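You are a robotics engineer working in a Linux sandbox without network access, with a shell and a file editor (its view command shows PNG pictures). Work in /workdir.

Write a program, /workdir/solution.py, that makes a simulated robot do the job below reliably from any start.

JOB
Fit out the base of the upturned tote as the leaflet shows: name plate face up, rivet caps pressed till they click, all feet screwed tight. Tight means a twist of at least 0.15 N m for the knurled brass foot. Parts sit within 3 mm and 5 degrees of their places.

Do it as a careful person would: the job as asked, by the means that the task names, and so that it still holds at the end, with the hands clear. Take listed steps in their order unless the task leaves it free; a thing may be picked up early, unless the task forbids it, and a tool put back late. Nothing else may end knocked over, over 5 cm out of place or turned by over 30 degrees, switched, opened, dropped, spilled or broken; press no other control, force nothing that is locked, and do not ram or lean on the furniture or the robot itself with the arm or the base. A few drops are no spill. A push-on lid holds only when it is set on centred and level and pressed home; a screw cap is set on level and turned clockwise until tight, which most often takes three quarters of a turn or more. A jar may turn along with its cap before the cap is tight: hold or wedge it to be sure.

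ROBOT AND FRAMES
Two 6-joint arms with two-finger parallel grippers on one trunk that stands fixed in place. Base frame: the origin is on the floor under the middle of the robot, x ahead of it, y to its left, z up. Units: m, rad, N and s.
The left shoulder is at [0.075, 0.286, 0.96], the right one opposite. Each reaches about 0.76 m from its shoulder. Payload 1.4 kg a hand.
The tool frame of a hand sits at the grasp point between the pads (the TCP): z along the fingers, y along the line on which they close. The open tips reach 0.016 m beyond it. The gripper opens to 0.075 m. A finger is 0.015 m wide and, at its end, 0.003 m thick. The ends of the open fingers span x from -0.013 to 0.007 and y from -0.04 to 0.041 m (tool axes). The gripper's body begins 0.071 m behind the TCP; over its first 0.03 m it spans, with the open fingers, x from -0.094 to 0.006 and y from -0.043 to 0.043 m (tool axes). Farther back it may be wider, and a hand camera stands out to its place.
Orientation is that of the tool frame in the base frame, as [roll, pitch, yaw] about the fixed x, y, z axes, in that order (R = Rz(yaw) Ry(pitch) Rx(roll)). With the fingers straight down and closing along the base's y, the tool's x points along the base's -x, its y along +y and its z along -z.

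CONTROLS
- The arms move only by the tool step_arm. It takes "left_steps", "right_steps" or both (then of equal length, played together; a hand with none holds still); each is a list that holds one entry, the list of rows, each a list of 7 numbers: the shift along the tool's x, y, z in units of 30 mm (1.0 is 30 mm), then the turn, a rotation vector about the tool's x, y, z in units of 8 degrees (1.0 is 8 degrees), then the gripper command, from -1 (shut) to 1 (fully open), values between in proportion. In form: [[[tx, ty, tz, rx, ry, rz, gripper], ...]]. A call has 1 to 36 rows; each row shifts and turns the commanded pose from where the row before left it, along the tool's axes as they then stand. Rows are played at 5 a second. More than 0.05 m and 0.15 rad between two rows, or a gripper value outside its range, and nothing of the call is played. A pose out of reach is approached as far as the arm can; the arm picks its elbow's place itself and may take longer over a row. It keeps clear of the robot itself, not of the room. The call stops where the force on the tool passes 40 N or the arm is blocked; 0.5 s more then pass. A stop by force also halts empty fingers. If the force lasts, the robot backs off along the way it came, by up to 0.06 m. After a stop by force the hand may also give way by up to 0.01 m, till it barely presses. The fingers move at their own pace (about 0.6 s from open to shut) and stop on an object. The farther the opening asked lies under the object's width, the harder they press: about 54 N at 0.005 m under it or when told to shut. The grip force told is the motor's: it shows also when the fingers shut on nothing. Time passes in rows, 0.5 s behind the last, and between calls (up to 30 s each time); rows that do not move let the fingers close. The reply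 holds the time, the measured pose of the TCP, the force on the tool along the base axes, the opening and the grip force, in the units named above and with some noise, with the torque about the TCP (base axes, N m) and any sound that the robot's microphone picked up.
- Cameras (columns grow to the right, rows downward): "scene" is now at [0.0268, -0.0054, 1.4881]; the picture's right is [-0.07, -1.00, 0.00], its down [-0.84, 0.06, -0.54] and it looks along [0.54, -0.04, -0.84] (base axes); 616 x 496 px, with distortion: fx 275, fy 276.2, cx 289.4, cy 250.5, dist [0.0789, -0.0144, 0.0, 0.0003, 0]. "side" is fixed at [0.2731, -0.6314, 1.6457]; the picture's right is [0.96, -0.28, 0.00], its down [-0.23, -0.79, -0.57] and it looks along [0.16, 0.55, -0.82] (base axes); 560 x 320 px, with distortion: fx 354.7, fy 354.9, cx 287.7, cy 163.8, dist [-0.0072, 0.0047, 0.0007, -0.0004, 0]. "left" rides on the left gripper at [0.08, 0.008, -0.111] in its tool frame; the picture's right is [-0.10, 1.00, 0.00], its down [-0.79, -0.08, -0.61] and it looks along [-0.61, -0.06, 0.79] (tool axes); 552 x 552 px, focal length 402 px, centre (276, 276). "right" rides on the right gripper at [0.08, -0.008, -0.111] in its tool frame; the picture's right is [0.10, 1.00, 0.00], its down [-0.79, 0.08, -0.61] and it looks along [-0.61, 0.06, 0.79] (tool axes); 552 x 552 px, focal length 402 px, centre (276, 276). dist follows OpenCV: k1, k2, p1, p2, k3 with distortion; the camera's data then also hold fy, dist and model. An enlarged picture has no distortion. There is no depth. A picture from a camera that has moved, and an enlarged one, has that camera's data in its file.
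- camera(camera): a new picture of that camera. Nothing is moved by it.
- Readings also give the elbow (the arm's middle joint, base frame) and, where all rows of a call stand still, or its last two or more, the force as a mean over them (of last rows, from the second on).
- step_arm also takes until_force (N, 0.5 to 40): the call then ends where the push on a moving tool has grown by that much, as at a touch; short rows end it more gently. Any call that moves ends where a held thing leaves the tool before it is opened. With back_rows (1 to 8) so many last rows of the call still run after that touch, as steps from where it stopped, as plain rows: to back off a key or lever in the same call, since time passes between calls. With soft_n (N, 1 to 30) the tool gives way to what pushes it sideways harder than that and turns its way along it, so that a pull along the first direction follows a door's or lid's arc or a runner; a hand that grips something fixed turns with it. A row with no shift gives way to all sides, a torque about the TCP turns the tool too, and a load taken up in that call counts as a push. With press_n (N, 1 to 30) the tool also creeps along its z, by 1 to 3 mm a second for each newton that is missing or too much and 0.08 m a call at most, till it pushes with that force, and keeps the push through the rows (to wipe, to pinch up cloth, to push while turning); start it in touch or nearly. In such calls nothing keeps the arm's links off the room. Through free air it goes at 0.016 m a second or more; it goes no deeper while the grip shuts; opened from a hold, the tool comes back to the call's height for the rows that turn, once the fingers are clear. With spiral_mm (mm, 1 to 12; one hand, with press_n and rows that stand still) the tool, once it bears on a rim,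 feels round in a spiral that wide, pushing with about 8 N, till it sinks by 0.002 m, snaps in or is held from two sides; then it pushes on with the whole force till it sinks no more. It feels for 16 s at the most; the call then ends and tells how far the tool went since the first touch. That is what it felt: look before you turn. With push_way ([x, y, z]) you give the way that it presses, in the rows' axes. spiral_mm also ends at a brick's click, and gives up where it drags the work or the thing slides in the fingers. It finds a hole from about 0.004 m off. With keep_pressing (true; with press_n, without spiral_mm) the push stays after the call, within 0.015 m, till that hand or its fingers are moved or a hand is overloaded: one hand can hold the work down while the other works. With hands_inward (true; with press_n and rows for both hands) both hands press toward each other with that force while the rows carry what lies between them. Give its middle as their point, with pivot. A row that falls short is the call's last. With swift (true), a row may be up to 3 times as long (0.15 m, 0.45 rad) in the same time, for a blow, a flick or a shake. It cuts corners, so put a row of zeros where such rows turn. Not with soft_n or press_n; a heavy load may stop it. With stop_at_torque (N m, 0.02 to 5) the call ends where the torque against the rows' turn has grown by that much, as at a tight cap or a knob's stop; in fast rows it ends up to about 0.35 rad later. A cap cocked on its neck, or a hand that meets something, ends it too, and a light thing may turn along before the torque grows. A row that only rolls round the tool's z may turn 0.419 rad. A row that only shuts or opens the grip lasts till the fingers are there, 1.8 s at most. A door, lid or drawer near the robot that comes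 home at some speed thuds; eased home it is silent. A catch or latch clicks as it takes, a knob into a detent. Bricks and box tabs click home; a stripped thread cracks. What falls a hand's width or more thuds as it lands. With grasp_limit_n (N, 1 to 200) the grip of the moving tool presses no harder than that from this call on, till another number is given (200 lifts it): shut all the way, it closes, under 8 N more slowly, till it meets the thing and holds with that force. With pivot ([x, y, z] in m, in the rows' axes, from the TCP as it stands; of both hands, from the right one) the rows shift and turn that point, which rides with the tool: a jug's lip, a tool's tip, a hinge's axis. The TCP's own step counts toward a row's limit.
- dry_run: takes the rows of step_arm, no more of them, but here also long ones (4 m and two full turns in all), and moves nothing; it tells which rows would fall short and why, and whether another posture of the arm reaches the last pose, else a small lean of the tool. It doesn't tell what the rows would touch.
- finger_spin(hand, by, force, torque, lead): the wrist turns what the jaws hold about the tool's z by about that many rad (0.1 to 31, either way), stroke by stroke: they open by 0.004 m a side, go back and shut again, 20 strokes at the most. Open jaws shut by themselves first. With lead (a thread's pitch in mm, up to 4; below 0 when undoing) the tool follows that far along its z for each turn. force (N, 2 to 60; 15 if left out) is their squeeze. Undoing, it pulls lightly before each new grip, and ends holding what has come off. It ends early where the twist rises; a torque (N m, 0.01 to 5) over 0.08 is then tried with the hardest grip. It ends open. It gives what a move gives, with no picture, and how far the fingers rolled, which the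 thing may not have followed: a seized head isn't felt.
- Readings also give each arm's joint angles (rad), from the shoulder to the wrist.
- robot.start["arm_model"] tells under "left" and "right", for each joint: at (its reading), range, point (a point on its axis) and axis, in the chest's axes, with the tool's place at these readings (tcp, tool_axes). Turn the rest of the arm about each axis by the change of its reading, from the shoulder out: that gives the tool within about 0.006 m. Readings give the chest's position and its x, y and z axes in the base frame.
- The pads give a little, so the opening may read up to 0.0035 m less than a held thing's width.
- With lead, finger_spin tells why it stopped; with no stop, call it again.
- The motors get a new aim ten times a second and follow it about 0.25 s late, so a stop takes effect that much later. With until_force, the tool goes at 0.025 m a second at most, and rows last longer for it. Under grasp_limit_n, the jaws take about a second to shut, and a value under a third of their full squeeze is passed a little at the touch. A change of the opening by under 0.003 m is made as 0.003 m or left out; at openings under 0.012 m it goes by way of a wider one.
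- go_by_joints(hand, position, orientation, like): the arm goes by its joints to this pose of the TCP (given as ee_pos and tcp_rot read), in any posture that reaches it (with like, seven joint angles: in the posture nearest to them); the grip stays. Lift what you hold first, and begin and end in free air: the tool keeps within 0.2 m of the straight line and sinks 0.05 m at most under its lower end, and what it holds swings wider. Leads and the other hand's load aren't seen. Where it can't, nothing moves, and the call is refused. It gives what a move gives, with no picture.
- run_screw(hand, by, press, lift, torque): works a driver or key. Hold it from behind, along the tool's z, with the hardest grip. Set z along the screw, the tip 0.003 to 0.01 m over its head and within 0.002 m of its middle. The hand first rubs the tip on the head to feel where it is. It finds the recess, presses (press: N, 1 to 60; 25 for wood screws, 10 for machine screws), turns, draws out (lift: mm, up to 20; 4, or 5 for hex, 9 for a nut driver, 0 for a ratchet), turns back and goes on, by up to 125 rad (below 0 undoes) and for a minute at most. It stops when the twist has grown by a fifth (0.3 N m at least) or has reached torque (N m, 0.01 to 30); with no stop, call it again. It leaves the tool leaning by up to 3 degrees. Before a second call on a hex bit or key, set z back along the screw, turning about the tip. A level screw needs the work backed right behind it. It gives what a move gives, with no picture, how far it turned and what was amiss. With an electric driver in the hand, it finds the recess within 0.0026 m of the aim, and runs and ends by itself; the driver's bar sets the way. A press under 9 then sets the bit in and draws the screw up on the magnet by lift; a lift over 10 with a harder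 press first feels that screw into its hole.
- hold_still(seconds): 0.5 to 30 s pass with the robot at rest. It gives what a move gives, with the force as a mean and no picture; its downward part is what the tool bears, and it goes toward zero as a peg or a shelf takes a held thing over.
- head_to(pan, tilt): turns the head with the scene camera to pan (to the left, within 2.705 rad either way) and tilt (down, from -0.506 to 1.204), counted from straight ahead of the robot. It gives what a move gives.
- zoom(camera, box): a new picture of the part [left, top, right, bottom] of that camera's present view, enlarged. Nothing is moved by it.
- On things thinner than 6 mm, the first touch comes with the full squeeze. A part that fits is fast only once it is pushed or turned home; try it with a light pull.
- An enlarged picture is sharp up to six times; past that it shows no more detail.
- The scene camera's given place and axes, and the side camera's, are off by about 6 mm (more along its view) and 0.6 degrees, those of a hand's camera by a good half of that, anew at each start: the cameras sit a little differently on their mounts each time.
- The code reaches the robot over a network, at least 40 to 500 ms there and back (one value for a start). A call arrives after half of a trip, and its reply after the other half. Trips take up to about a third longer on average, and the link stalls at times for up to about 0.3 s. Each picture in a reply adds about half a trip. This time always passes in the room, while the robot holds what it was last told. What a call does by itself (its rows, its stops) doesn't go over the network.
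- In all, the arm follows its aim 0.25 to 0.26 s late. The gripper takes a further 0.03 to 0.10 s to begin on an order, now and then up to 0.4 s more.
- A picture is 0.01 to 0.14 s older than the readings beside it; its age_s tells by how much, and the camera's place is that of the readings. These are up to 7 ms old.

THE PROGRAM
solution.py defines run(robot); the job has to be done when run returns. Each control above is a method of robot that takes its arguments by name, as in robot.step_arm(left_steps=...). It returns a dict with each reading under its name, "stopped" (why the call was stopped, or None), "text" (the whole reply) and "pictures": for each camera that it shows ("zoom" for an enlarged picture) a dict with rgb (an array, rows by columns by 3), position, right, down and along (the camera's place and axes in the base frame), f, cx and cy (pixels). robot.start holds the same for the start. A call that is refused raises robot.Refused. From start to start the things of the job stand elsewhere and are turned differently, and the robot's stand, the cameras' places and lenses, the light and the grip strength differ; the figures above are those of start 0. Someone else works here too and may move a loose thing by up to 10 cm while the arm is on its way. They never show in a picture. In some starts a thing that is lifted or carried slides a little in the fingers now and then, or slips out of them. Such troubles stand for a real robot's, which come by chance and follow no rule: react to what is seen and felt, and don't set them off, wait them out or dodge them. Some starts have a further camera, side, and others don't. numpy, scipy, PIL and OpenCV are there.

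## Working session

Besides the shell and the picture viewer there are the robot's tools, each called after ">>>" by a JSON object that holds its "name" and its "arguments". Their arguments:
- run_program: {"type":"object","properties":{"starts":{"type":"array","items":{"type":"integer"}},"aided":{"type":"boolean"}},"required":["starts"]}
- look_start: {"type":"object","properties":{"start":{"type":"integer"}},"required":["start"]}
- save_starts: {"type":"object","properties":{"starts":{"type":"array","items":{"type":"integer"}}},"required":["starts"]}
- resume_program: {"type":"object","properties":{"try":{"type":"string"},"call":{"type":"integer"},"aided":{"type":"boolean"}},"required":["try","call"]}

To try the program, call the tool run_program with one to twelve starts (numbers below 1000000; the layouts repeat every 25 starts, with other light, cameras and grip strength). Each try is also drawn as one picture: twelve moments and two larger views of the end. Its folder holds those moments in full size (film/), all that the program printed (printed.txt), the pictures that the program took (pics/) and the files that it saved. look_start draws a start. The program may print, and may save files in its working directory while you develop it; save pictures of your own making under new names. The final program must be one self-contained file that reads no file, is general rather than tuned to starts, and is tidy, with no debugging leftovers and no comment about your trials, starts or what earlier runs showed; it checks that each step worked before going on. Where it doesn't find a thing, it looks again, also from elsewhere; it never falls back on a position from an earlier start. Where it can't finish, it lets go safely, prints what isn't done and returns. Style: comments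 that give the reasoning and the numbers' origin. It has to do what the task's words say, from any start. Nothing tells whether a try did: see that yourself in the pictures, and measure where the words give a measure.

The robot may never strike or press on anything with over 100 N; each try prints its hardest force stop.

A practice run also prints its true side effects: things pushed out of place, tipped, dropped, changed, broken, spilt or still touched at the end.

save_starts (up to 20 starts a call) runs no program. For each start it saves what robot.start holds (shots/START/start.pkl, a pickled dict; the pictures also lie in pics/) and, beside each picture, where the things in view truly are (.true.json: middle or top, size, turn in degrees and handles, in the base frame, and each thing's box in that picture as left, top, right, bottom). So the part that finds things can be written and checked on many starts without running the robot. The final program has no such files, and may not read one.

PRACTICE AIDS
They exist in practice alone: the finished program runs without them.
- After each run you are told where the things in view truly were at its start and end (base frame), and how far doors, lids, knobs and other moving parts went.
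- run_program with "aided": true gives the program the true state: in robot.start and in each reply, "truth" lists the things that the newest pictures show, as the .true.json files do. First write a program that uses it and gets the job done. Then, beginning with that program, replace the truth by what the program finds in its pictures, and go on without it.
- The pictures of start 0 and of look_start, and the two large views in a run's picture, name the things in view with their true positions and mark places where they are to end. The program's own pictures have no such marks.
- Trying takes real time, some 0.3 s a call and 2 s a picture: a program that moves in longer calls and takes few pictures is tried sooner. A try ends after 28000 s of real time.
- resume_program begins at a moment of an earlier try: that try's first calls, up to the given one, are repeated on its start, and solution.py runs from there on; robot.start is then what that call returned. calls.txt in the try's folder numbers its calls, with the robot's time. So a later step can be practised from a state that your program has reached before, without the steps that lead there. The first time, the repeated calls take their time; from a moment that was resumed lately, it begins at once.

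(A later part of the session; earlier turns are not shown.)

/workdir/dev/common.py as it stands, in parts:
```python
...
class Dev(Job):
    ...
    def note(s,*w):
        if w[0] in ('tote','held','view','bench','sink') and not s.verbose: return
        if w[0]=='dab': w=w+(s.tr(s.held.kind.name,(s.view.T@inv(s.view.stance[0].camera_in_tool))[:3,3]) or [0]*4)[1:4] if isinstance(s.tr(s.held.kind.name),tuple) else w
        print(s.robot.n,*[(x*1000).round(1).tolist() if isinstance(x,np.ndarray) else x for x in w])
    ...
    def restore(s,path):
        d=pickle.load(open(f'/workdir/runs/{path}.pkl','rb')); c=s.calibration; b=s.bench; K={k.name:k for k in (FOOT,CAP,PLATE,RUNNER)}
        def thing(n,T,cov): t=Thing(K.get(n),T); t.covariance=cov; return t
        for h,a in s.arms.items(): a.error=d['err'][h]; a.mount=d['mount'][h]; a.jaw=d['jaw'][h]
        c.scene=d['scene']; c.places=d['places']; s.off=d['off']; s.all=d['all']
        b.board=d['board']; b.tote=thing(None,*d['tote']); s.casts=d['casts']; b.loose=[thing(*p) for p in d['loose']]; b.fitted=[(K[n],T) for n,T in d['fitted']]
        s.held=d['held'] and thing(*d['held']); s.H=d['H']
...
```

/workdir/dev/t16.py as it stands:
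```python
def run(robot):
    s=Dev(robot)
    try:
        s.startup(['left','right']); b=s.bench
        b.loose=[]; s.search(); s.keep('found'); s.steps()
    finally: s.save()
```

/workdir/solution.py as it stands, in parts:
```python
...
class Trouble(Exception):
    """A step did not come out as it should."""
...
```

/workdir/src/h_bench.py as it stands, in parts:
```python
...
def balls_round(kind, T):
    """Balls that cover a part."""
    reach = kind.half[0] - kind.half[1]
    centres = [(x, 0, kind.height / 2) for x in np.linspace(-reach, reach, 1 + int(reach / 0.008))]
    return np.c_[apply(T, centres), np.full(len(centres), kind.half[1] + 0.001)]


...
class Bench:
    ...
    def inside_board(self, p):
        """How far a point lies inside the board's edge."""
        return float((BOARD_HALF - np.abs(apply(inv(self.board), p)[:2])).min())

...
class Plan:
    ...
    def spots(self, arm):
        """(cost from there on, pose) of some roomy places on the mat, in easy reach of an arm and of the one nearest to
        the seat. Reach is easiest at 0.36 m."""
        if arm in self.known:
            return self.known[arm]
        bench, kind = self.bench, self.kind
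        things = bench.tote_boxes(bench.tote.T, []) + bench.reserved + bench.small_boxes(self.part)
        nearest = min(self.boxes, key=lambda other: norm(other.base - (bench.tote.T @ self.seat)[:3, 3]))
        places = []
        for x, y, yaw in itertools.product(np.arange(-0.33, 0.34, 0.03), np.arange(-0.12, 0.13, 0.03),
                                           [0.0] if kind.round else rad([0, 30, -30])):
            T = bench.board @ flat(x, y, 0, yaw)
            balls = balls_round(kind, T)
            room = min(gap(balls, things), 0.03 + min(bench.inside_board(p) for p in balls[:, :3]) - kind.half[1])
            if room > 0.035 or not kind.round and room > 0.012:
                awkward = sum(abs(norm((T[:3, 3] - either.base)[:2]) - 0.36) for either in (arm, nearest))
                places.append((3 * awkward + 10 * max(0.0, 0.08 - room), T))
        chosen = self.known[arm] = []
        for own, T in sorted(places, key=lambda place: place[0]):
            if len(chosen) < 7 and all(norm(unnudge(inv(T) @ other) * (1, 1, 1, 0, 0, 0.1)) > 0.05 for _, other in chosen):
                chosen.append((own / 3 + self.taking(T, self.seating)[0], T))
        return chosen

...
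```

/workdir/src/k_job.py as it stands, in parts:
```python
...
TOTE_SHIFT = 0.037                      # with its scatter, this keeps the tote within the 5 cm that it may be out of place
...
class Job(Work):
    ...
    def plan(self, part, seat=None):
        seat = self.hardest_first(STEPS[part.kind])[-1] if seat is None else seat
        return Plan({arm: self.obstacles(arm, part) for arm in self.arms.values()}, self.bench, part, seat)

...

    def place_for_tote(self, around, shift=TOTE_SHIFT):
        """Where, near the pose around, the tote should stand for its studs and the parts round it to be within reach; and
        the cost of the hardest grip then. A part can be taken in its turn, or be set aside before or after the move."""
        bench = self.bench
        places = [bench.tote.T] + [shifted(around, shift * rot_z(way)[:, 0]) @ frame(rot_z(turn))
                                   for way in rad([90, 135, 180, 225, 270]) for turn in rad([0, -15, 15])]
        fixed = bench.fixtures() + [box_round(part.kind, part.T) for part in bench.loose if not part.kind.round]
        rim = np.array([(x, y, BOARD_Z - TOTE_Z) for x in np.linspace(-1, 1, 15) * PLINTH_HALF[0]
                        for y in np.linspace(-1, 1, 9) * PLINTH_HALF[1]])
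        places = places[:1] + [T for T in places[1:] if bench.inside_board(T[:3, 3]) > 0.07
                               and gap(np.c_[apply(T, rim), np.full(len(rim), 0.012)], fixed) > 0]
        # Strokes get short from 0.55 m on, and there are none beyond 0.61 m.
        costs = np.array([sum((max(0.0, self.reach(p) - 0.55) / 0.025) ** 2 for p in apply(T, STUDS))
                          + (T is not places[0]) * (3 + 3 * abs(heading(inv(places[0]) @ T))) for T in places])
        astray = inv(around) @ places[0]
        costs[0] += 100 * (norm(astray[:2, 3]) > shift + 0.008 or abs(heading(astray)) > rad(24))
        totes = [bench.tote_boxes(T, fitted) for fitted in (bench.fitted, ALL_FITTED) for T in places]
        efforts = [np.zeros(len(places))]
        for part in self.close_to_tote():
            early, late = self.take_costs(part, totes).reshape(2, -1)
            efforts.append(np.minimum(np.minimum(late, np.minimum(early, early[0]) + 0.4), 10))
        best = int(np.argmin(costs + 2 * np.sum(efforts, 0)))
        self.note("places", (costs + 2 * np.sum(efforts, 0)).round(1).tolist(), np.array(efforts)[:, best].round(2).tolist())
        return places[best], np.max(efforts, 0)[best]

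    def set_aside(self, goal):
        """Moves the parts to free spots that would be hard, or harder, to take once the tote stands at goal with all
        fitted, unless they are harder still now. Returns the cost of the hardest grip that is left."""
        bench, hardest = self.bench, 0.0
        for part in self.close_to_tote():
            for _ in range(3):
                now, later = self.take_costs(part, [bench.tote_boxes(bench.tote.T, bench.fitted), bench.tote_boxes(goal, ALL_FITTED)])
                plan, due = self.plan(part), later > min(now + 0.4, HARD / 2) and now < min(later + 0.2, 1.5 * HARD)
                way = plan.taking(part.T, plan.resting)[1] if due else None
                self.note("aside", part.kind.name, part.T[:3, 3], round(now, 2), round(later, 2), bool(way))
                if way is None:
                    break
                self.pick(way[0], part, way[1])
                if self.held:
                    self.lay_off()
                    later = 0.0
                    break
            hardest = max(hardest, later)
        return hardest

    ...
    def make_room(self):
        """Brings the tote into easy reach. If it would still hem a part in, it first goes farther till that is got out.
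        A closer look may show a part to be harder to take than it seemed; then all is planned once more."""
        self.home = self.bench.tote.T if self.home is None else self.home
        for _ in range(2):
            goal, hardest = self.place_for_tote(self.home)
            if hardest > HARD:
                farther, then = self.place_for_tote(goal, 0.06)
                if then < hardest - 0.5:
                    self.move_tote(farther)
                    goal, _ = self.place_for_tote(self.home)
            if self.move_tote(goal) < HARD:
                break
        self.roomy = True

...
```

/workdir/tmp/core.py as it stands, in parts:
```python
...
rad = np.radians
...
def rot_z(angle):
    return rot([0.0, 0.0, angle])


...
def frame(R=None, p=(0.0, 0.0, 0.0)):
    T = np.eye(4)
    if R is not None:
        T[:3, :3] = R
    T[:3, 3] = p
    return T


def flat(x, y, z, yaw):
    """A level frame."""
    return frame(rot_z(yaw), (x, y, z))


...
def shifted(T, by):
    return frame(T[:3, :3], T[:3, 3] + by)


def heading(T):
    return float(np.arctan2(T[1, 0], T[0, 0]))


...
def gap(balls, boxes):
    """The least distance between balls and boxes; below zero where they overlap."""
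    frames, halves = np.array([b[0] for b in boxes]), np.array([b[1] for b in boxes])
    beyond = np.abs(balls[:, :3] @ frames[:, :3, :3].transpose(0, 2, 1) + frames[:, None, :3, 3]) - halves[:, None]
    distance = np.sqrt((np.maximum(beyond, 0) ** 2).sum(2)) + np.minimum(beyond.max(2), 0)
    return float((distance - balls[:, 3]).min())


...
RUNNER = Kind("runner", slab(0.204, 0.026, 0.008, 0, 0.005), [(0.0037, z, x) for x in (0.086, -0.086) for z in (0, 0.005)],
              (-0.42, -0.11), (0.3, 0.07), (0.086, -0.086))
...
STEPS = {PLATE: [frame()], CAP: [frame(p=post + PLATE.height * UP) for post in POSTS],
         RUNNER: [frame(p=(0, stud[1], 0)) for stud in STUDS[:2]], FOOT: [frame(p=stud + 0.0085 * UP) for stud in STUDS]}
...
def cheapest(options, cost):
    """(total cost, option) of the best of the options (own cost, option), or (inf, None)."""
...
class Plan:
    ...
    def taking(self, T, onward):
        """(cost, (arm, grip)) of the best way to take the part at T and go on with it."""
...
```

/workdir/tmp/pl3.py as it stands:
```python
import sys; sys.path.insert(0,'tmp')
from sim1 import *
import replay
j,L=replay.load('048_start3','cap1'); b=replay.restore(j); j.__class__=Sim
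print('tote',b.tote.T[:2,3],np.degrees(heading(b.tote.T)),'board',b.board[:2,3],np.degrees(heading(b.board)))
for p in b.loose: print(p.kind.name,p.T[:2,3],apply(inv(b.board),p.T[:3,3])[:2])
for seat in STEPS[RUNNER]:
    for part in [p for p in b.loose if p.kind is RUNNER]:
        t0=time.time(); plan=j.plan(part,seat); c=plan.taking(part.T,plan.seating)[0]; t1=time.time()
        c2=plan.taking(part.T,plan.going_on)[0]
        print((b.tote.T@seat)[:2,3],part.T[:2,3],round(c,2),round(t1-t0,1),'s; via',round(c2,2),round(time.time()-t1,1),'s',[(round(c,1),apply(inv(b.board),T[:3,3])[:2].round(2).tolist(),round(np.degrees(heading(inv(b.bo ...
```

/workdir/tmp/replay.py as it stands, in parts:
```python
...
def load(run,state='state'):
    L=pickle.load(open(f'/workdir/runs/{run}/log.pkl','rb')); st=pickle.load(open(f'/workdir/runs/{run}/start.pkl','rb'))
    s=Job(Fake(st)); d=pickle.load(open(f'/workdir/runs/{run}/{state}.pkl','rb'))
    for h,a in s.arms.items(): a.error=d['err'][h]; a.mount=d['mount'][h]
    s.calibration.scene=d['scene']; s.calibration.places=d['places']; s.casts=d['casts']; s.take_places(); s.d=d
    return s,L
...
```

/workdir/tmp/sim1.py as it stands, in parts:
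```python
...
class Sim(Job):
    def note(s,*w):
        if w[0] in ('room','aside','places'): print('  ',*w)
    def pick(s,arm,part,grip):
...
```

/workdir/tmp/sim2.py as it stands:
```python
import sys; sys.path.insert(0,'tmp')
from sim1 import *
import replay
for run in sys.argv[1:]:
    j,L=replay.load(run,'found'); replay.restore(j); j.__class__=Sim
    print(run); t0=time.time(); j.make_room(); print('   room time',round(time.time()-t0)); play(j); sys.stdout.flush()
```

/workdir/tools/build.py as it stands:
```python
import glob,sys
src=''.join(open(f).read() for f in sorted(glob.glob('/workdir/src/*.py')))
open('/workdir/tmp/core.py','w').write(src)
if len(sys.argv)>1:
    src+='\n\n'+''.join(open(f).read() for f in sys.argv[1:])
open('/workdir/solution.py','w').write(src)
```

```bash
cd /workdir && python3 - <<'EOF'
def sub(f,a,b,n=1):
    s=open(f).read(); assert s.count(a)==n,(f,a,s.count(a)); open(f,'w').write(s.replace(a,b))
sub('src/k_job.py','''    def place_for_tote(self, around, shift=TOTE_SHIFT):
''','''    def runner_cost(self, T):
        """What it would cost, beyond the usual, to take a runner straight to each open seat with the tote at T. Passing
        it to the other arm is a poor way out, since the mat seldom has room for it."""
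        bench, now = self.bench, self.bench.tote.T
        seats = [seat for seat in STEPS[RUNNER] if not any(np.allclose(seat, at) for _, at in bench.fitted)]
        bench.tote.T = T
        plans = [self.plan(part, seat) for part in [part for part in bench.loose if part.kind is RUNNER][:1] for seat in seats]
        costs = [plan.taking(plan.part.T, plan.seating)[0] for plan in plans]
        bench.tote.T = now
        self.note("runner", T[:2, 3], round(np.degrees(heading(T))), np.round(costs, 2).tolist())
        return float(np.clip(3 * (max(costs, default=0.0) - 1.5), 0, 8))

    def place_for_tote(self, around, shift=TOTE_SHIFT, to_stay=True):
''')
sub('src/k_job.py','''        best = int(np.argmin(costs + 2 * np.sum(efforts, 0)))
''','''        _, (best,) = cheapest([(cost, (i,)) for i, cost in enumerate(costs + 2 * np.sum(efforts, 0))],
                              lambda i: self.runner_cost(places[i]) if to_stay else 0.0)
''')
sub('src/k_job.py','''self.place_for_tote(goal, 0.06)''','''self.place_for_tote(goal, 0.06, to_stay=False)''')
sub('tmp/sim1.py',"('room','aside','places')","('room','places','runner')")
EOF
python3 tools/build.py dev/common.py dev/t16.py; cat > tmp/pl4.py <<'EOF'
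import sys; sys.path.insert(0,'tmp')
from sim1 import *
import replay
j,L=replay.load('048_start3','cap1'); home=j.bench.tote.T; b=replay.restore(j); j.__class__=Sim
print(home[:2,3],np.degrees(heading(home)))
for way in rad([90,135,180,225,270]):
    for turn in rad([0,-15,15]):
        j.runner_cost(shifted(home,TOTE_SHIFT*rot_z(way)[:,0])@frame(rot_z(turn)))
EOF
(python3 tmp/pl4.py > tmp/a.txt &  python3 tmp/sim2.py 048_start3 | cut -c1-200; wait; cat tmp/a.txt)
```

```text
048_start3
   runner [ 0.476 -0.061] -107 [inf, 1.0]
   runner [ 0.465 -0.034] -107 [2.86, 0.71]
   runner [ 0.465 -0.034] -92 [1.27, 0.64]
   places [40.0, 25.9, 25.5, 44.7, 26.2, 25.4, 44.4, 43.2, 43.8] [0.0, 0.4, 0.4, 10.0, 0.63]
   places [40.0, 9.2, 8.4, 11.4, 8.4, 11.2, 9.2, 8.3, 11.1] [0.0, 0.4, 0.28, 1.3, 0.31]
   room [-0.079 -0.042] 15
   put at [ 0.413 -0.282]
   put at [0.397 0.169]
   runner [ 0.502 -0.071] -77 [1.59, 0.89]
   places [101.2, 6.4, 5.5, 5.8, 5.3, 5.4, 5.0, 5.4, 4.4] [0.0, 0.0, 0.0, 0.0, 0.71, 0.0, 0.0]
   room [0.079 0.005] 0
   put at [ 0.381 -0.341]
   room time 333
   plate 0s r [ 0.55 -0.26] tilt 0 grip 0.0 lean -20 seat 0.5
   cap 4s r [ 0.53 -0.32] tilt 0 grip 0.0 lean -20 seat 0.1
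   cap 2s r [ 0.41 -0.28] tilt 0 grip 0.0 lean -15 seat 0.1
   runner 9s l [0.5  0.24] tilt 0 grip 0.0 lean 40 seat 0.9
   runner 2s l [0.57 0.24] tilt 0 grip 0.3 lean 30 seat 0.4
   foot 15s l [0.38 0.08] tilt 0 grip 0.0 lean 30 seat 0.2 | stroke 1.7 lean 35 by 100
   foot 10s r [ 0.38 -0.34] tilt 0 grip 0.0 lean 25 seat 0.1 | stroke 1.5 lean 35 by 100
   foot 6s r [ 0.45 -0.34] tilt 0 grip 0.0 lean -10 seat 0.1 | stroke 1.2 lean 25 by 120
   foot 5s r [0.4  0.17] tilt 0 grip 0.0 lean 30 seat 0.2 | stroke 1.1 lean 10 by 150
[ 0.502 -0.035] -91.74827503593869
   runner [0.502 0.002] -92 [1.7, 0.89]
   runner [0.502 0.002] -107 [inf, 0.92]
   runner [0.502 0.002] -77 [1.11, 0.89]
   runner [ 0.476 -0.008] -92 [1.25, 0.83]
   runner [ 0.476 -0.008] -107 [2.75, 0.79]
   runner [ 0.476 -0.008] -77 [0.89, 0.84]
   runner [ 0.465 -0.035] -92 [1.27, 0.84]
   runner [ 0.465 -0.035] -107 [2.85, 0.84]
   runner [ 0.465 -0.035] -77 [0.89, 0.89]
   runner [ 0.476 -0.061] -92 [1.69, 0.89]
   runner [ 0.476 -0.061] -107 [inf, 1.0]
   runner [ 0.476 -0.061] -77 [1.17, 0.89]
   runner [ 0.502 -0.072] -92 [2.76, 1.11]
   runner [ 0.502 -0.072] -107 [inf, 1.46]
   runner [ 0.502 -0.072] -77 [1.59, 0.89]
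```

```bash
cd /workdir && python3 - <<'EOF'
def sub(f,a,b,n=1):
    s=open(f).read(); assert s.count(a)==n,(f,a,s.count(a)); open(f,'w').write(s.replace(a,b))
sub('src/h_bench.py','''                                           [0.0] if kind.round else rad([0, 30, -30])):
            T = bench.board @ flat(x, y, 0, yaw)
            balls = balls_round(kind, T)
            room = min(gap(balls, things), 0.03 + min(bench.inside_board(p) for p in balls[:, :3]) - kind.half[1])
''','''                                           [0.0] if kind.round else rad(np.arange(-75, 91, 15))):
            T = bench.board @ flat(x, y, 0, yaw)
            balls = balls_round(kind, T)
            borne = balls[len(balls) // 5:len(balls) - len(balls) // 5, :3]     # a slab's ends may overhang the board
            room = min(gap(balls, things), 0.03 + min(bench.inside_board(p) for p in borne) - kind.half[1])
''')
EOF
python3 tools/build.py dev/common.py dev/t16.py; python3 tmp/pl3.py | tail -4 | cut -c1-330
```

```text
[ 0.505 -0.072] [0.568 0.241] inf 7.3 s; via 2.99 16.3 s [(inf, [0.03, -0.12], -15), (np.float64(inf), [0.21, -0.09], 75), (np.float64(0.9), [-0.24, -0.12], -30), (np.float64(1.0), [0.3, -0.09], -45), (np.float64(1.8), [-0.3, -0.09], -30), (np.float64(1.4), [0.3, -0.09], 15), (np.float64(1.4), [0.24, -0.12], 30)]
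[ 0.505 -0.072] [0.503 0.242] inf 9.4 s; via 2.79 19.1 s [(inf, [0.03, -0.12], -15), (np.float64(inf), [0.21, -0.09], 75), (np.float64(1.8), [-0.24, -0.09], -75), (np.float64(inf), [-0.24, -0.09], 90), (np.float64(0.9), [-0.24, -0.12], -30), (inf, [-0.3, -0.09], 60), (np.float64(1.0), [0.3, -0.09], -45)]
[ 0.434 -0.05 ] [0.568 0.241] 0.97 2.7 s; via 0.97 7.6 s [(inf, [0.03, -0.12], -15), (np.float64(inf), [0.21, -0.09], 75), (np.float64(0.9), [-0.24, -0.12], -30), (np.float64(0.9), [0.3, -0.09], -45), (np.float64(1.1), [-0.3, -0.09], -30), (np.float64(0.9), [0.3, -0.09], 15), (np.float64(0.9), [0.24, -0.12], 30)]
[ 0.434 -0.05 ] [0.503 0.242] 0.72 2.0 s; via 0.72 7.2 s [(inf, [0.03, -0.12], -15), (np.float64(inf), [0.21, -0.09], 75), (np.float64(1.0), [-0.24, -0.09], -75), (np.float64(1.0), [-0.24, -0.09], 90), (np.float64(0.9), [-0.24, -0.12], -30), (np.float64(1.1), [-0.3, -0.09], 60), (np.float64(0.9), [0.3, -0.09], -45)]
```

```bash
cd /workdir && python3 - <<'EOF'
def sub(f,a,b,n=1):
    s=open(f).read(); assert s.count(a)==n,(f,a,s.count(a)); open(f,'w').write(s.replace(a,b))
sub('src/k_job.py','''        if way is None:
            self.roomy = False
            raise Trouble(f"no {kind.name} is within reach")
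''','''        if way is None:                 # they may have been misjudged, so they are forgotten and looked for again
            self.bench.loose = [part for part in self.bench.loose if part.kind is not kind]
            raise Trouble(f"no {kind.name} is within reach")
''')
EOF
python3 tools/build.py dev/common.py dev/t16.py; python3 -c "import ast;ast.parse(open('solution.py').read())" && echo ok
```

```text
ok
```

>>> {"name": "run_program", "arguments": {"starts": [3,8], "aided": true}}

```text
start 3: the program ran to its end; ended at 3173 s after 1451 calls; force stops 0; side effects: none; picture: runs/049_start3/film.png
truly, at the start (base frame, m): upturned tote bag middle [0.495, -0.02, 0.818], turned -90.0 degrees; leather runner middle [0.487, 0.255, 0.759], turned -90.0 degrees; leather runner middle [0.553, 0.255, 0.759], turned -90.0 degrees; brass name plate middle [0.55, -0.245, 0.758], turned -90.0 degrees; rivet cap middle [0.356, -0.127, 0.754], turned 13.0 degrees; rivet cap middle [0.533, -0.307, 0.754], turned -165.0 degrees; knurled brass foot middle [0.369, 0.101, 0.757], turned 141.0 degrees; knurled brass foot middle [0.641, 0.024, 0.748], turned 110.0 degrees; knurled brass foot middle [0.457, -0.32, 0.757], turned 70.0 degrees; knurled brass foot middle [0.611, -0.103, 0.757], turned 162.0 degrees; tote job board middle [0.475, 0.0, 0.748], turned -90.0 degrees
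truly, at the end (base frame, m): upturned tote bag middle [0.494, -0.06, 0.818], turned -75.0 degrees; leather runner middle [0.53, -0.051, 0.876], turned -75.0 degrees; leather runner middle [0.459, -0.069, 0.876], turned -75.0 degrees; brass name plate middle [0.494, -0.059, 0.875], turned -75.0 degrees; rivet cap middle [0.502, -0.09, 0.883], turned 62.0 degrees; rivet cap middle [0.486, -0.03, 0.883], turned 89.0 degrees; knurled brass foot middle [0.48, -0.151, 0.887], turned -14.0 degrees; knurled brass foot middle [0.507, 0.032, 0.887], turned 176.0 degrees; knurled brass foot middle [0.551, -0.132, 0.887], turned 156.0 degrees; knurled brass foot middle [0.436, 0.013, 0.887], turned -61.0 degrees
ot True [-85.3, -37.0, 4.5] 0.7
1276 DONE ('foot', [-85.5, -37.1, 12.5], 13.0, 0, 'bag', [0.494, -0.06, 0.818], -75.0, 0) t 2812.0 cpu 694
kept foot2 at call 1276
1276 choose foot [379.0, 86.3, 749.0] right 0.15 10
1282 spot foot 1.16 [-1.3, 6.8, 0.0] 0
1289 going on 0.05 True 9
1293 first right [4.0, 4.0, 4.0] [[1.4, 0.2, -6.2], [1.0, 0.6, -4.8], [1.8, -0.1, -7.4]]
1305 aim [[-0.7, -0.0]] over [[-0.8, 0.2, 17.5]]
1309 dab [[-1.6, -0.2, 13.4]] [[-1.7, -0.4, 10.4]] 0.88 [85.2, -37.3, 16.5] 64.0 0
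1320 aim [[-1.4, -0.3]] over [[-1.5, -0.7, 17.1]]
1324 dab [[-1.5, -1.3, 12.8]] [[-1.7, -0.3, 10.4]] 0.94 [85.2, -37.3, 16.5] 66.0 0
1330 seated foot True [85.9, -37.2, 8.3] 0.8
1330 stroke right 1.05 10.0 117.0 -33.0
1333 first right [4.0, 4.0, 5.0] [[0.4, 1.6, 1.1], [0.3, 1.5, 1.4], [0.1, 1.5, 0.3]]
1333 seated foot True [86.4, -37.0, 9.7] 1.0
1341 turn 0.0 149 None [70.0, -90.0, 30.0] [-6.7, -2.8, 1.0] 0.0208 34.8
1345 seated foot True [86.4, -36.8, 8.7] 1.3
1352 turn 0.42 149 None [40.0, 30.0, 110.0] [5.4, 1.0, 2.2] 0.0208 34.3
1356 seated foot True [86.3, -37.2, 7.7] 1.1
1364 turn 0.83 149 None [-10.0, 60.0, 90.0] [-5.1, -1.7, 3.3] 0.0201 34.1
1368 seated foot True [86.4, -37.3, 7.8] 0.8
1375 turn 1.24 150 None [120.0, -50.0, 100.0] [-4.2, -1.3, 1.2] 0.0201 33.8
1379 seated foot True [86.4, -37.0, 7.4] 0.7
1384 turn 1.66 149 None [180.0, 10.0, 90.0] [-2.7, -1.2, 1.5] 0.0201 33.1
1388 seated foot True [86.4, -36.8, 7.2] 0.8
1396 turn 2.07 149 None [110.0, -60.0, 50.0] [-3.5, -0.9, 2.5] 0.0201 33.5
1400 seated foot True [86.2, -36.8, 6.8] 0.7
1406 turn 2.49 149 None [140.0, -10.0, 70.0] [2.9, 0.9, 1.2] 0.0201 33.1
1410 seated foot True [86.2, -36.9, 6.7] 1.1
1418 turn 2.9 149 None [170.0, -70.0, 120.0] [-4.4, -2.5, 0.4] 0.0201 32.6
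1422 seated foot True [86.1, -36.7, 6.2] 0.7
1426 turn 3.32 150 None [110.0, -20.0, 50.0] [-2.0, -2.0, 1.1] 0.0201 32.0
1430 seated foot True [86.1, -36.9, 5.4] 0.5
1437 turn 3.74 132 stopped in row 28 (right hand): the torque grew by the amount asked; the commanded pose is now the measured one [-100.0, 110.0, -20.0] [0.9, 0.6, 0.1] 0.0201 32.3
1440 seated foot True [86.2, -36.9, 5.5] 0.6
1445 turn 4.1 26 stopped in row 7 (right hand): the torque grew by the amount asked; the commanded pose is now the measured one [0.0, -60.0, -120.0] [1.3, 0.5, 0.8] 0.0201 31.0
1448 seated foot True [86.2, -36.9, 5.6] 0.5
1449 DONE ('foot', [84.3, -37.1, 12.5], 61.0, 0, 'bag', [0.494, -0.06, 0.818], -75.0, 0) t 3163.5 cpu 703
kept foot3 at call 1449

start 8: the program ran to its end; ended at 2248 s after 1259 calls; force stops 0; side effects: none; picture: runs/049_start8/film.png
truly, at the start (base frame, m): upturned tote bag middle [0.556, -0.138, 0.818], turned -32.0 degrees; leather runner middle [0.495, 0.144, 0.759], turned -90.0 degrees; leather runner middle [0.561, 0.143, 0.759], turned -90.0 degrees; brass name plate middle [0.557, -0.357, 0.758], turned -90.0 degrees; rivet cap middle [0.361, -0.446, 0.754], turned -35.0 degrees; rivet cap middle [0.483, -0.42, 0.754], turned -152.0 degrees; knurled brass foot middle [0.383, 0.217, 0.757], turned -112.0 degrees; knurled brass foot middle [0.361, 0.099, 0.757], turned 2.0 degrees; knurled brass foot middle [0.615, -0.399, 0.757], turned 111.0 degrees; knurled brass foot middle [0.38, -0.396, 0.757], turned 153.0 degrees; tote job board middle [0.482, -0.111, 0.748], turned -90.0 degrees
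truly, at the end (base frame, m): upturned tote bag middle [0.52, -0.142, 0.818], turned -47.0 degrees; leather runner middle [0.547, -0.118, 0.876], turned -47.0 degrees; leather runner middle [0.493, -0.168, 0.876], turned -47.0 degrees; brass name plate middle [0.52, -0.143, 0.875], turned 134.0 degrees; rivet cap middle [0.499, -0.12, 0.883], turned -131.0 degrees; rivet cap middle [0.541, -0.165, 0.883], turned 97.0 degrees; knurled brass foot middle [0.435, -0.105, 0.887], turned -62.0 degrees; knurled brass foot middle [0.551, -0.23, 0.887], turned 173.0 degrees; knurled brass foot middle [0.489, -0.055, 0.887], turned 101.0 degrees; knurled brass foot middle [0.605, -0.18, 0.887], turned -76.0 degrees
4 seated foot True [-85.6, 37.1, 5.1] 1.0
1095 DONE ('foot', [-85.5, 37.3, 12.5], 148.0, 0, 'bag', [0.52, -0.143, 0.818], -47.0, 0) t 1924.0 cpu 183
kept foot2 at call 1095
1095 choose foot [394.9, 213.7, 749.0] left 0.57 30
1101 spot foot 1.24 [0.0, 1.8, 0.0] 0
1110 going on 0.36 True 30
1113 first left [5.0, 5.0, 2.0] [[-1.1, 2.8, 2.0], [-1.3, 3.0, 2.1], [1.2, -1.4, -4.0]]
1117 aim [[-0.8, 0.1]] over [[-1.0, -0.3, 17.8]]
1121 dab [[-0.6, -1.0, 15.1]] [[-0.7, -0.1, 9.3]] 0.99 [-85.8, -36.2, 16.5] -12.0 0
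1127 seated foot True [-86.3, -36.9, 9.2] 1.8
1127 stroke right 1.03 5.0 127.0 -23.0
1133 first right [3.0, 3.0, 3.0] [[1.6, -1.5, -1.6], [2.4, -1.8, -0.3], [1.6, -1.1, -2.9]]
1133 seated foot True [-85.8, -37.1, 8.8] 0.5
1141 turn 0.0 150 None [80.0, 30.0, 90.0] [5.3, 3.2, 3.8] 0.0203 29.6
1145 seated foot True [-86.0, -37.2, 8.0] 0.9
1153 turn 0.42 150 None [-120.0, 80.0, 100.0] [6.5, 3.3, 5.6] 0.0203 28.7
1157 seated foot True [-85.9, -37.1, 7.9] 0.8
1161 turn 0.83 150 None [30.0, 0.0, 100.0] [5.9, 2.2, 3.7] 0.0203 29.2
1165 seated foot True [-86.0, -37.1, 7.4] 0.4
1173 turn 1.25 149 None [-70.0, -20.0, 90.0] [3.2, 1.2, 1.9] 0.0203 29.1
1177 seated foot True [-85.8, -37.3, 7.4] 0.2
1185 turn 1.66 149 None [140.0, -30.0, 50.0] [3.5, 1.8, 2.2] 0.0203 29.2
1189 seated foot True [-86.2, -37.2, 6.2] 0.6
1196 turn 2.08 149 None [180.0, -130.0, 40.0] [1.1, 0.3, 1.3] 0.0201 29.3
1200 seated foot True [-85.9, -37.1, 6.6] 0.5
1204 turn 2.49 149 None [40.0, -50.0, 80.0] [-1.8, -0.9, 0.4] 0.0203 29.8
1208 seated foot True [-85.8, -36.9, 6.2] 1.4
1216 turn 2.91 149 None [170.0, -90.0, 30.0] [4.9, 2.5, 2.1] 0.0201 29.1
1220 seated foot True [-85.9, -36.9, 5.7] 0.6
1224 turn 3.32 150 None [190.0, -60.0, 80.0] [3.3, 1.7, 1.8] 0.0201 29.3
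1228 seated foot True [-85.8, -36.9, 5.6] 1.3
1232 turn 3.74 149 None [30.0, 80.0, 270.0] [7.2, 3.2, 2.1] 0.0203 29.5
1236 seated foot True [-85.8, -37.1, 5.4] 0.5
1243 turn 4.15 9 stopped in row 3 (right hand): the torque grew by the amount asked; the commanded pose is now the measured one [-30.0, 20.0, -40.0] [2.0, 2.0, 1.0] 0.0203 30.0
1246 seated foot True [-85.8, -37.1, 5.1] 1.3
1253 turn 4.2 10 stopped in row 4 (right hand): the torque grew by the amount asked; the commanded pose is now the measured one [-10.0, -110.0, -80.0] [4.5, 2.3, 1.5] 0.0203 28.9
1256 seated foot True [-85.7, -37.0, 5.5] 1.1
1257 DONE ('foot', [-85.0, -36.9, 12.5], -15.0, 0, 'bag', [0.52, -0.142, 0.818], -47.0, 0) t 2239.0 cpu 193
kept foot3 at call 1257
```

View /workdir/runs/049_start8/film.png

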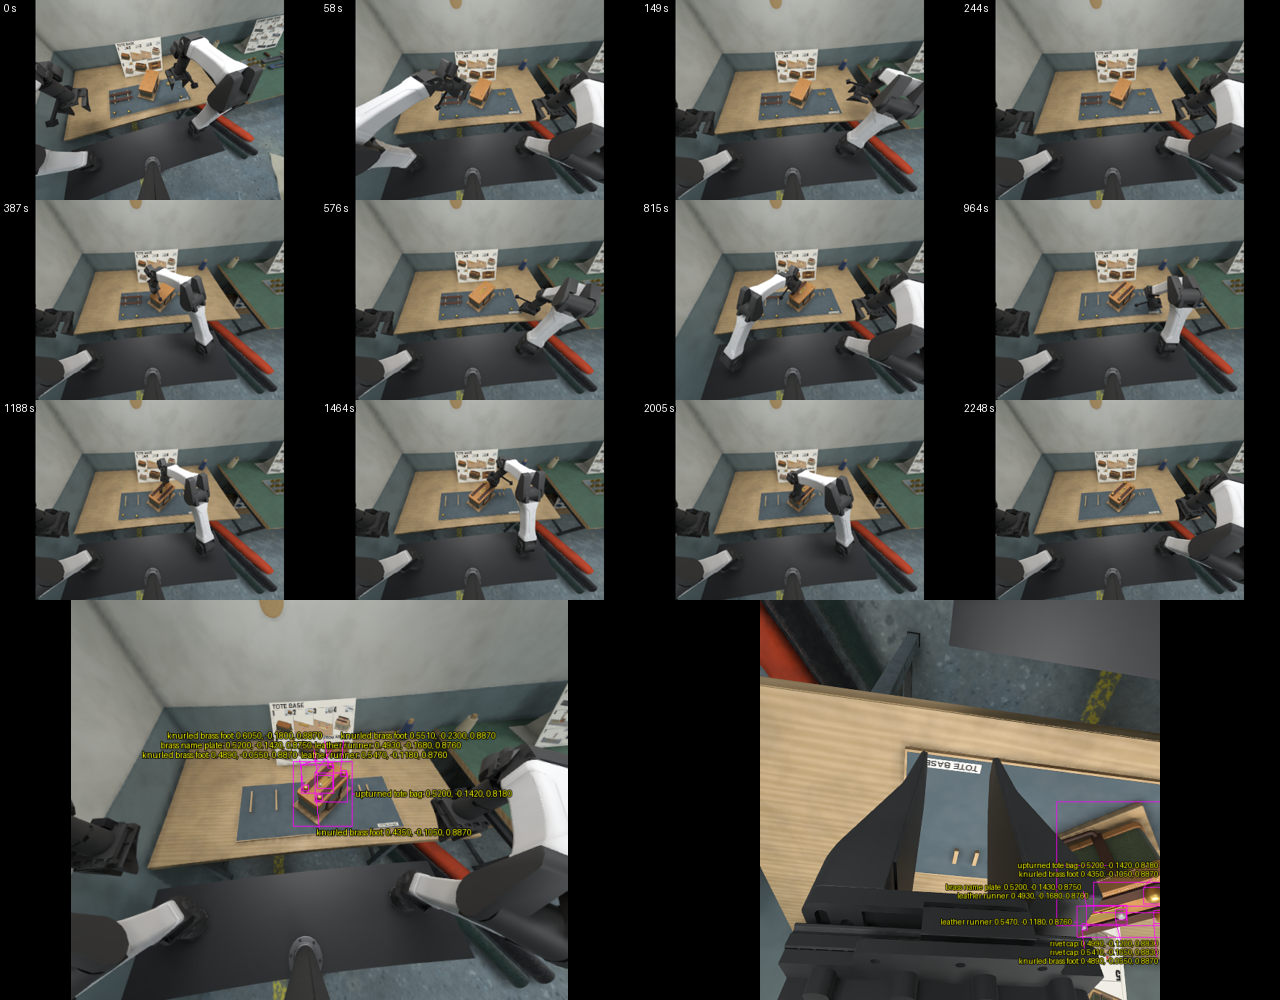

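```bash
cd /workdir && for r in 049_start8 049_start3; do echo == $r; grep -E "^(Fitting|Giving|GAVE)|choose|room|press|HEARD|STOPPED|ODD|going on" runs/$r/printed.txt | cut -c1-130 | grep -v -E "press (12|19) " | head -50; done; python3 - <<'EOF'
import json,glob
for n in range(12):
    T=[t for f in glob.glob(f'/workdir/shots/{n}/pics/*.true.json') for t in (lambda d:d if isinstance(d,list) else d.get('things',[]))(json.load(open(f)))]
    print(n,{t['name'][-5:]:t['yaw'] for t in T if 'bag' in t['name'] or 'plate' in t['name']},end='; ')
EOF
```

```text
== 049_start8
116 room [-37.0, 0.0] -15
187 choose plate [558.8, -365.7, 757.0] right 1.92 -15
192 choose plate [563.4, -362.4, 757.0] right 2.08 20
209 going on 1.66 True 19
240 choose cap [487.3, -429.0, 749.0] right 0.25 -15
255 going on 0.19 True -15
301 HEARD : snap
305 choose cap [366.1, -452.7, 749.0] right 0.08 -5
316 going on 0.04 True -5
342 HEARD : snap
346 choose runner [508.9, 141.3, 757.0] left 1.54 40
366 going on 0.69 True 40
367 STOPPED stopped in row 8 (left hand): the held thing left the tool; the commanded pose is now the measured one
Fitting a runner: the way was cut short: stopped in row 8 (left hand): the held thing left the tool; the commanded pose is now the
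383 room [0.0, 0.0] 0
383 choose runner [516.5, 181.5, 757.0] left 2.18 35
398 going on 1.49 True 34
472 choose runner [573.1, 140.5, 757.0] left 1.6 40
482 going on inf True 40
Fitting a runner: the runner cannot be brought on as it is held.
494 choose runner [569.5, 140.0, 757.0] left 2.28 40
507 going on 0.95 True 40
533 choose foot [386.0, -402.5, 749.0] right 0.61 35
546 going on 0.33 True 36
770 choose foot [372.5, 97.1, 749.0] right 0.16 -15
782 going on 0.09 True -14
927 choose foot [619.7, -408.4, 749.0] right 0.37 25
940 going on 0.13 True 25
1095 choose foot [394.9, 213.7, 749.0] left 0.57 30
1110 going on 0.36 True 30
== 049_start3
116 room [-79.4, -42.4] 15
Fitting a plate: the foot is not where it was.
233 room [79.5, 6.0] -1
Fitting a plate: the hand is held up.
296 room [79.5, 6.0] -1
367 choose plate [547.0, -265.0, 757.0] right 0.54 -20
385 going on 0.4 True -20
Fitting a plate: the plate cannot be made out in the hand.
Fitting a plate: the plate is not where it was.
413 room [0.0, 0.0] 0
413 choose plate [391.1, -189.8, 750.4] right 1.25 10
428 STOPPED stopped in row 2 (right hand): the held thing left the tool; the commanded pose is now the measured one
Fitting a plate: a move was stopped: stopped in row 2 (right hand): the held thing left the tool; the commanded pose is now the me
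446 room [0.0, 0.0] 0
446 choose plate [390.6, -190.2, 749.0] right 0.66 25
459 going on 0.57 True 24
480 choose cap [528.1, -326.7, 749.0] right 0.18 -15
492 going on 0.11 True -15
522 HEARD : snap
526 choose cap [414.0, -283.9, 749.0] right 0.1 -10
541 going on 0.05 True -10
648 HEARD : snap
652 choose runner [502.4, 240.9, 757.0] left 1.34 40
667 going on 1.03 True 40
693 choose runner [567.9, 240.3, 757.0] left 0.94 30
708 going on 0.44 True 30
724 choose foot [399.0, 167.5, 749.0] left 0.36 25
738 going on 0.24 True 25
910 choose foot [454.3, -336.8, 749.0] right 0.26 25
926 going on 0.13 True 25
1087 choose foot [384.9, -343.4, 749.0] right 0.12 -10
1098 going on 0.09 True -10
1276 choose foot [379.0, 86.3, 749.0] right 0.15 10
1289 going on 0.05 True 9
0 {'e bag': 11.0, 'plate': -93.0}; 1 {'e bag': -92.0, 'plate': -92.0}; 2 {'e bag': -90.0, 'plate': -90.0}; 3 {'e bag': -90.0, 'plate': -90.0}; 4 {'e bag': -91.0, 'plate': -91.0}; 5 {'e bag': 178.0, 'plate': -91.0}; 6 {'e bag': -95.0, 'plate': -95.0}; 7 {'e bag': -169.0, 'plate': -94.0}; 8 {'e bag': -32.0, 'plate': -90.0}; 9 {'e bag': -93.0, 'plate': -93.0}; 10 {'e bag': -90.0, 'plate': -90.0}; 11 {'e bag': 82.0, 'plate': -89.0}; 
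```

```bash
cd /workdir && cat src/a_geom.py src/d_arm.py
```

```text
import functools
import itertools

import cv2
import numpy as np
from scipy.optimize import least_squares
from scipy.spatial.transform import Rotation

HANDS = ("left", "right")
UP = np.array([0.0, 0.0, 1.0])
rad = np.radians


def vec(*values):
    return np.array(values, float)


def norm(v):
    return float(np.linalg.norm(v))


def unit(v):
    return np.asarray(v, float) / np.linalg.norm(v)


def rot(rotvec):
    return cv2.Rodrigues(np.asarray(rotvec, float))[0]


def rot_z(angle):
    return rot([0.0, 0.0, angle])


def rotvec(R):
    return Rotation.from_matrix(R).as_rotvec()


def frame(R=None, p=(0.0, 0.0, 0.0)):
    T = np.eye(4)
    if R is not None:
        T[:3, :3] = R
    T[:3, 3] = p
    return T


def flat(x, y, z, yaw):
    """A level frame."""
    return frame(rot_z(yaw), (x, y, z))


def inv(T):
    return frame(T[:3, :3].T, -T[:3, :3].T @ T[:3, 3])


def apply(T, points):
    return np.asarray(points, float) @ T[:3, :3].T + T[:3, 3]


def nudge(x):
    """The small motion of a 6-vector: shift, then rotation vector."""
    return frame(rot(x[3:6]), x[:3])


def unnudge(T):
    return np.r_[T[:3, 3], rotvec(T[:3, :3])]


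def shifted(T, by):
    return frame(T[:3, :3], T[:3, 3] + by)


def heading(T):
    return float(np.arctan2(T[1, 0], T[0, 0]))


def wrap(angle, period=2 * np.pi):
    return (angle + period / 2) % period - period / 2


# ---------------------------------------------------------------------------------------------------------------
# Arms: kinematics, and calibration against the bench
# ---------------------------------------------------------------------------------------------------------------
JOINTS = [0, 1, 3, 4, 5, 6]         # the third of the seven readings is a dummy


def adjoint(T):
    """Carries a small motion (shift, turn) from the frame of T into the frame that T is given in."""
    R, p = T[:3, :3], T[:3, 3]
    return np.block([[R, np.cross(p, R.T).T], [np.zeros((3, 3)), R]])


class Arm:
    """One arm. "Read" poses and angles are those of the motors; "true" ones have the calibrated error added.

    The error has 16 terms: six joint offsets, the sag per N m of the three pitch joints, the play of the first joint,
    and six for how the camera sits on the hand.
    """
    PRIOR = np.r_[np.zeros(6), rad([0.03, 0.2, 0.3, -0.12]), np.zeros(6)]
    SPREAD = np.r_[rad([1.0, 1.0, 2.5, 2.5, 2.5, 3.0]), rad([0.08, 0.3, 0.4, 0.04]), 0.004, 0.004, 0.008, rad([0.3] * 3)]
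    STIFFNESS = vec(80, 80, 75, 11, 10, 10)     # N m/rad, from the force readings against the lag of each joint
    FRICTION = vec(1.3, 7.3, 4.9, 3.2, 0.6, 2.5) / 1000     # rad by which each joint trails its command, from small steps

    def __init__(self, start, hand, view):
        model = start["arm_model"][hand]
        chest = frame(np.array(start["chest axes"], float).T, start["chest position"])
        self.hand = hand
        self.at = np.array(model["at"])[JOINTS]
        self.limits = np.array(model["range"])[JOINTS].T
        self.limits[0, 2] = 0.45        # the elbow is straight at 0.24, and near there it moves wildly for small steps
        self.points = apply(chest, np.array(model["point"])[JOINTS])
        self.axes = np.array([unit(chest[:3, :3] @ a) for a in np.array(model["axis"])[JOINTS]])
        self.tool_at = chest @ frame(Rotation.from_matrix(np.array(model["tool_axes"]).T).as_matrix(), model["tcp"])
        self.base = self.points[0]
        self.error = self.PRIOR.copy()
        self.stray = np.zeros(3)        # a further shift, which holds only near where the hand is now
        self.way = 0.0                  # the way the first joint last turned, which takes up its play
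        self.q = None
        self.command = None             # joint angles asked of it while it bears on something
        self.lead = np.zeros(6)         # what is added to the command to make up for the friction
        self.setbacks = []              # tool poses at which something went wrong
        self.note(start)
        self.jaw = min(self.width, JAW_OPEN) if start[hand + "_grasp_force"] < 5 else 0.0
        self.mount = inv(self.read) @ view.told
        self.lens = view.f, len(view.rgb)

    def note(self, reply):
        q = np.array(reply[self.hand + "_joint angles"])[JOINTS]
        if self.q is not None:
            self.way = float(np.clip(self.way + (q[0] - self.q[0]) / abs(self.PRIOR[9]), -1, 1))
        self.q = q
        self.read = frame(Rotation.from_euler("xyz", reply[self.hand + "_tcp_rot"]).as_matrix(), reply[self.hand + "_ee_pos"])
        self.width = reply[self.hand + "_width"]
        self.squeeze = reply[self.hand + "_grasp_force"]
        self.force = np.array(reply.get(self.hand + "_mean force", reply[self.hand + "_wrist_force"]), float)
        self.torque = np.array(reply[self.hand + "_torque"], float)

    def chain(self, q):
        """The tool's pose, and a point and the axis of each joint."""
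        R, p = np.eye(3), np.zeros(3)
        points, axes = np.empty((6, 3)), np.empty((6, 3))
        for i in range(6):
            points[i], axes[i] = R @ self.points[i] + p, R @ self.axes[i]
            R = R @ rot(self.axes[i] * (q[i] - self.at[i]))
            p = points[i] - R @ self.points[i]
        return frame(R, p) @ self.tool_at, points, axes

    def error_map(self, q, way):
        """The matrix that turns the first ten error terms into errors of the joint angles."""
        tool, points, axes = self.chain(q)
        masses = [(1.2, (points[1] + points[2]) / 2), (1.0, (points[2] + points[3]) / 2),
                  (1.5, apply(tool, (-0.044, 0, -0.14)))]      # rough; the sag terms take up the scale
        B = np.eye(6, 10)
        for j in (1, 2, 3):
            moment = sum(m * (c - points[j]) for m, c in masses[j - 1:]) * 9.81
            B[j, 5 + j] = moment[0] * axes[j, 1] - moment[1] * axes[j, 0]
        B[0, 9] = way
        return B

    def true_angles(self, q, way=0.0):
        return q + self.error_map(q, way) @ self.error[:10]

    def true_pose(self, q, way=0.0):
        return shifted(self.chain(self.true_angles(q, way))[0], self.stray)

    @property
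    def correction(self):
        """Takes read poses near the present one to true poses."""
        return self.true_pose(self.q, self.way) @ inv(self.chain(self.q)[0])

    @property
    def tool(self):
        return self.correction @ self.read

    @property
    def camera_in_tool(self):
        return self.mount @ nudge(self.error[10:])

    def give(self, q, point, force, torque=(0, 0, 0)):
        """How far the command must lie beyond the joint angles q for the hand to exert a force at a point."""
        _, points, axes = self.chain(self.true_angles(q))
        return (np.cross(axes, point - points) @ force + axes @ torque) / self.STIFFNESS

    def solve(self, T, seed=None, margin=0.04):
        """Read joint angles that put the tool truly at T, or None if they lie within margin of a joint's end."""
        if seed is None:
            azimuth = np.arctan2(*(T[:3, 3] - 0.2 * T[:3, 2] - self.base)[1::-1])
            seed = vec(azimuth * self.axes[0, 2], 0.6, 1.4, 1.0, np.pi / 2, 0.0)
            tool, _, axes = self.chain(seed)
            own_x = tool[:3, :3].T @ T[:3, 0]
            seed[5] = np.clip(np.arctan2(own_x[1], own_x[0]) * (axes[5] @ tool[:3, 2]), -2, 2)
        q = np.array(seed, float)
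        low, high = self.limits[0] + margin, self.limits[1] - margin
        last = np.inf
        for i in range(30):
            if i < 8:
                offset = self.true_angles(q) - q
            tool, points, axes = self.chain(q + offset)
            miss = np.r_[T[:3, 3] - self.stray - tool[:3, 3], 0.3 * cv2.Rodrigues(T[:3, :3] @ tool[:3, :3].T)[0].ravel()]
            if norm(miss) < 3e-5:
                return q
            if i > 4 and norm(miss) > 0.93 * last:
                return None
            last = norm(miss)
            J = np.vstack([np.cross(axes, tool[:3, 3] - points).T, 0.3 * axes.T])
            step = np.linalg.solve(J.T @ J + 1e-6 * np.eye(6), J.T @ miss)
            q = np.clip(q + step * min(1.0, 0.5 / np.abs(step).max()), low, high)
        return None


def stance_at(arm, q, way=0.0):
    """What the error of a hand's camera depends on."""
    return arm, arm.error_map(q, way), q


class Calibration:
    """Fits both arms' errors, the scene camera's error and the places of the mat and the tote to all views of them and
    of the fingertips. Both are level rectangles of known size, so a view of either gives the camera's pose against it.

    The unknowns, in order: 16 for each arm, 6 for the scene camera, and x, y and yaw for the mat and for the tote.
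    """
    TARGETS = (MAT, SEAM)
    SPREAD = np.r_[Arm.SPREAD, Arm.SPREAD, 0.005, 0.005, 0.012, rad([0.5] * 3), [0.05, 0.05, 0.2] * 2]
    COLUMNS = {"left": slice(0, 16), "right": slice(16, 32)}

    def __init__(self, arms):
        self.arms = arms
        self.scene = np.zeros(6)
        self.places = np.zeros((2, 3))
        self.covariance = np.diag(self.SPREAD ** 2)
        self.views = []
        self.tips = []

    def place(self, i):
        x, y, yaw = self.places[i]
        return flat(x, y, self.TARGETS[i].z, yaw)

    def camera(self, view):
        """The true pose of a picture's camera."""
        if view.stance is None:
            return view.told @ nudge(self.scene)
        arm, B, q = view.stance
        tool = shifted(arm.chain(q + B @ arm.error[:10])[0], arm.stray)
        return tool @ inv(arm.chain(q)[0]) @ view.told @ nudge(arm.error[10:])

    @staticmethod
    def sensitivity(stance, camera):
        """How a hand's camera moves, in its own axes, with each of the arm's error terms."""
        arm, B, q = stance
        _, points, axes = arm.chain(q + B @ arm.error[:10])
        return np.c_[adjoint(inv(camera)) @ np.vstack([np.cross(points, axes).T, axes.T]) @ B, np.eye(6)]

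    def measure(self, view, *reaches):
        """Finds the mat and the seam in a picture, each within its reach of where it should be (0: not at all)."""
        view.T, view.fits = self.camera(view), []
        for i, reach in enumerate(reaches):
            C = inv(view.T) @ self.place(i)
            fit = reach and self.TARGETS[i].fit(view, aim_at_mat(view, C) @ C if reach > 0.02 else C, reach)
            if fit:
                view.fits.append((i, *fit))
        if view not in self.views:
            self.views.append(view)

    def update(self):
        """Three Gauss-Newton rounds. A view that fits badly counts for little."""
        prior = np.r_[Arm.PRIOR, Arm.PRIOR, np.zeros(6), self.places.ravel()]
        z = np.r_[self.arms["left"].error, self.arms["right"].error, self.scene, self.places.ravel()]
        for slack in (400, 100, 25):
            rows, misses = [], []
            for view in self.views:
                view.T = self.camera(view)
                for i, C, information, _ in view.fits:
                    x, y, _ = self.places[i]
                    J = np.zeros((6, len(z)))
                    J[:, 38 + 3 * i:41 + 3 * i] = adjoint(inv(view.T)) @ np.array(
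                        [[1, 0, 0, 0, 0, 0], [0, 1, 0, 0, 0, 0], [y, -x, 0, 0, 0, 1]], float).T
                    if view.stance is None:
                        J[:, 32:38] = -np.eye(6)
                    else:
                        J[:, self.COLUMNS[view.stance[0].hand]] = -self.sensitivity(view.stance, view.T)
                    weight = np.linalg.cholesky(information).T
                    rows.append(weight @ J)
                    misses.append(weight @ unnudge(inv(view.T) @ self.place(i) @ inv(C)))
            for arm, width, rays in self.tips:
                for side, ray in zip((-1, 1), rays):
                    X = apply(inv(arm.camera_in_tool), TIP_CORNER * (1, side, 1) + (0, side * width / 2, 0))
                    across = np.c_[np.eye(2), -ray[:2]] / 0.00015
                    J = np.zeros((2, len(z)))
                    J[:, self.COLUMNS[arm.hand]][:, 10:] = across @ np.c_[-np.eye(3), np.cross(X, np.eye(3)).T]
                    rows.append(J)
                    misses.append(across @ X)
            self.misfits = [norm(miss) for miss in misses]
            trust = [1 / np.sqrt(1 + misfit ** 2 / slack) for misfit in self.misfits]
            J = np.vstack([np.diag(1 / self.SPREAD)] + [t * row for t, row in zip(trust, rows)])
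            miss = np.concatenate([(z - prior) / self.SPREAD] + [t * miss for t, miss in zip(trust, misses)])
            self.covariance = np.linalg.inv(J.T @ J)
            z = z - self.covariance @ J.T @ miss
            for hand, columns in self.COLUMNS.items():
                self.arms[hand].error = z[columns]
            self.scene, self.places = z[32:38], z[38:].reshape(2, 3)
```

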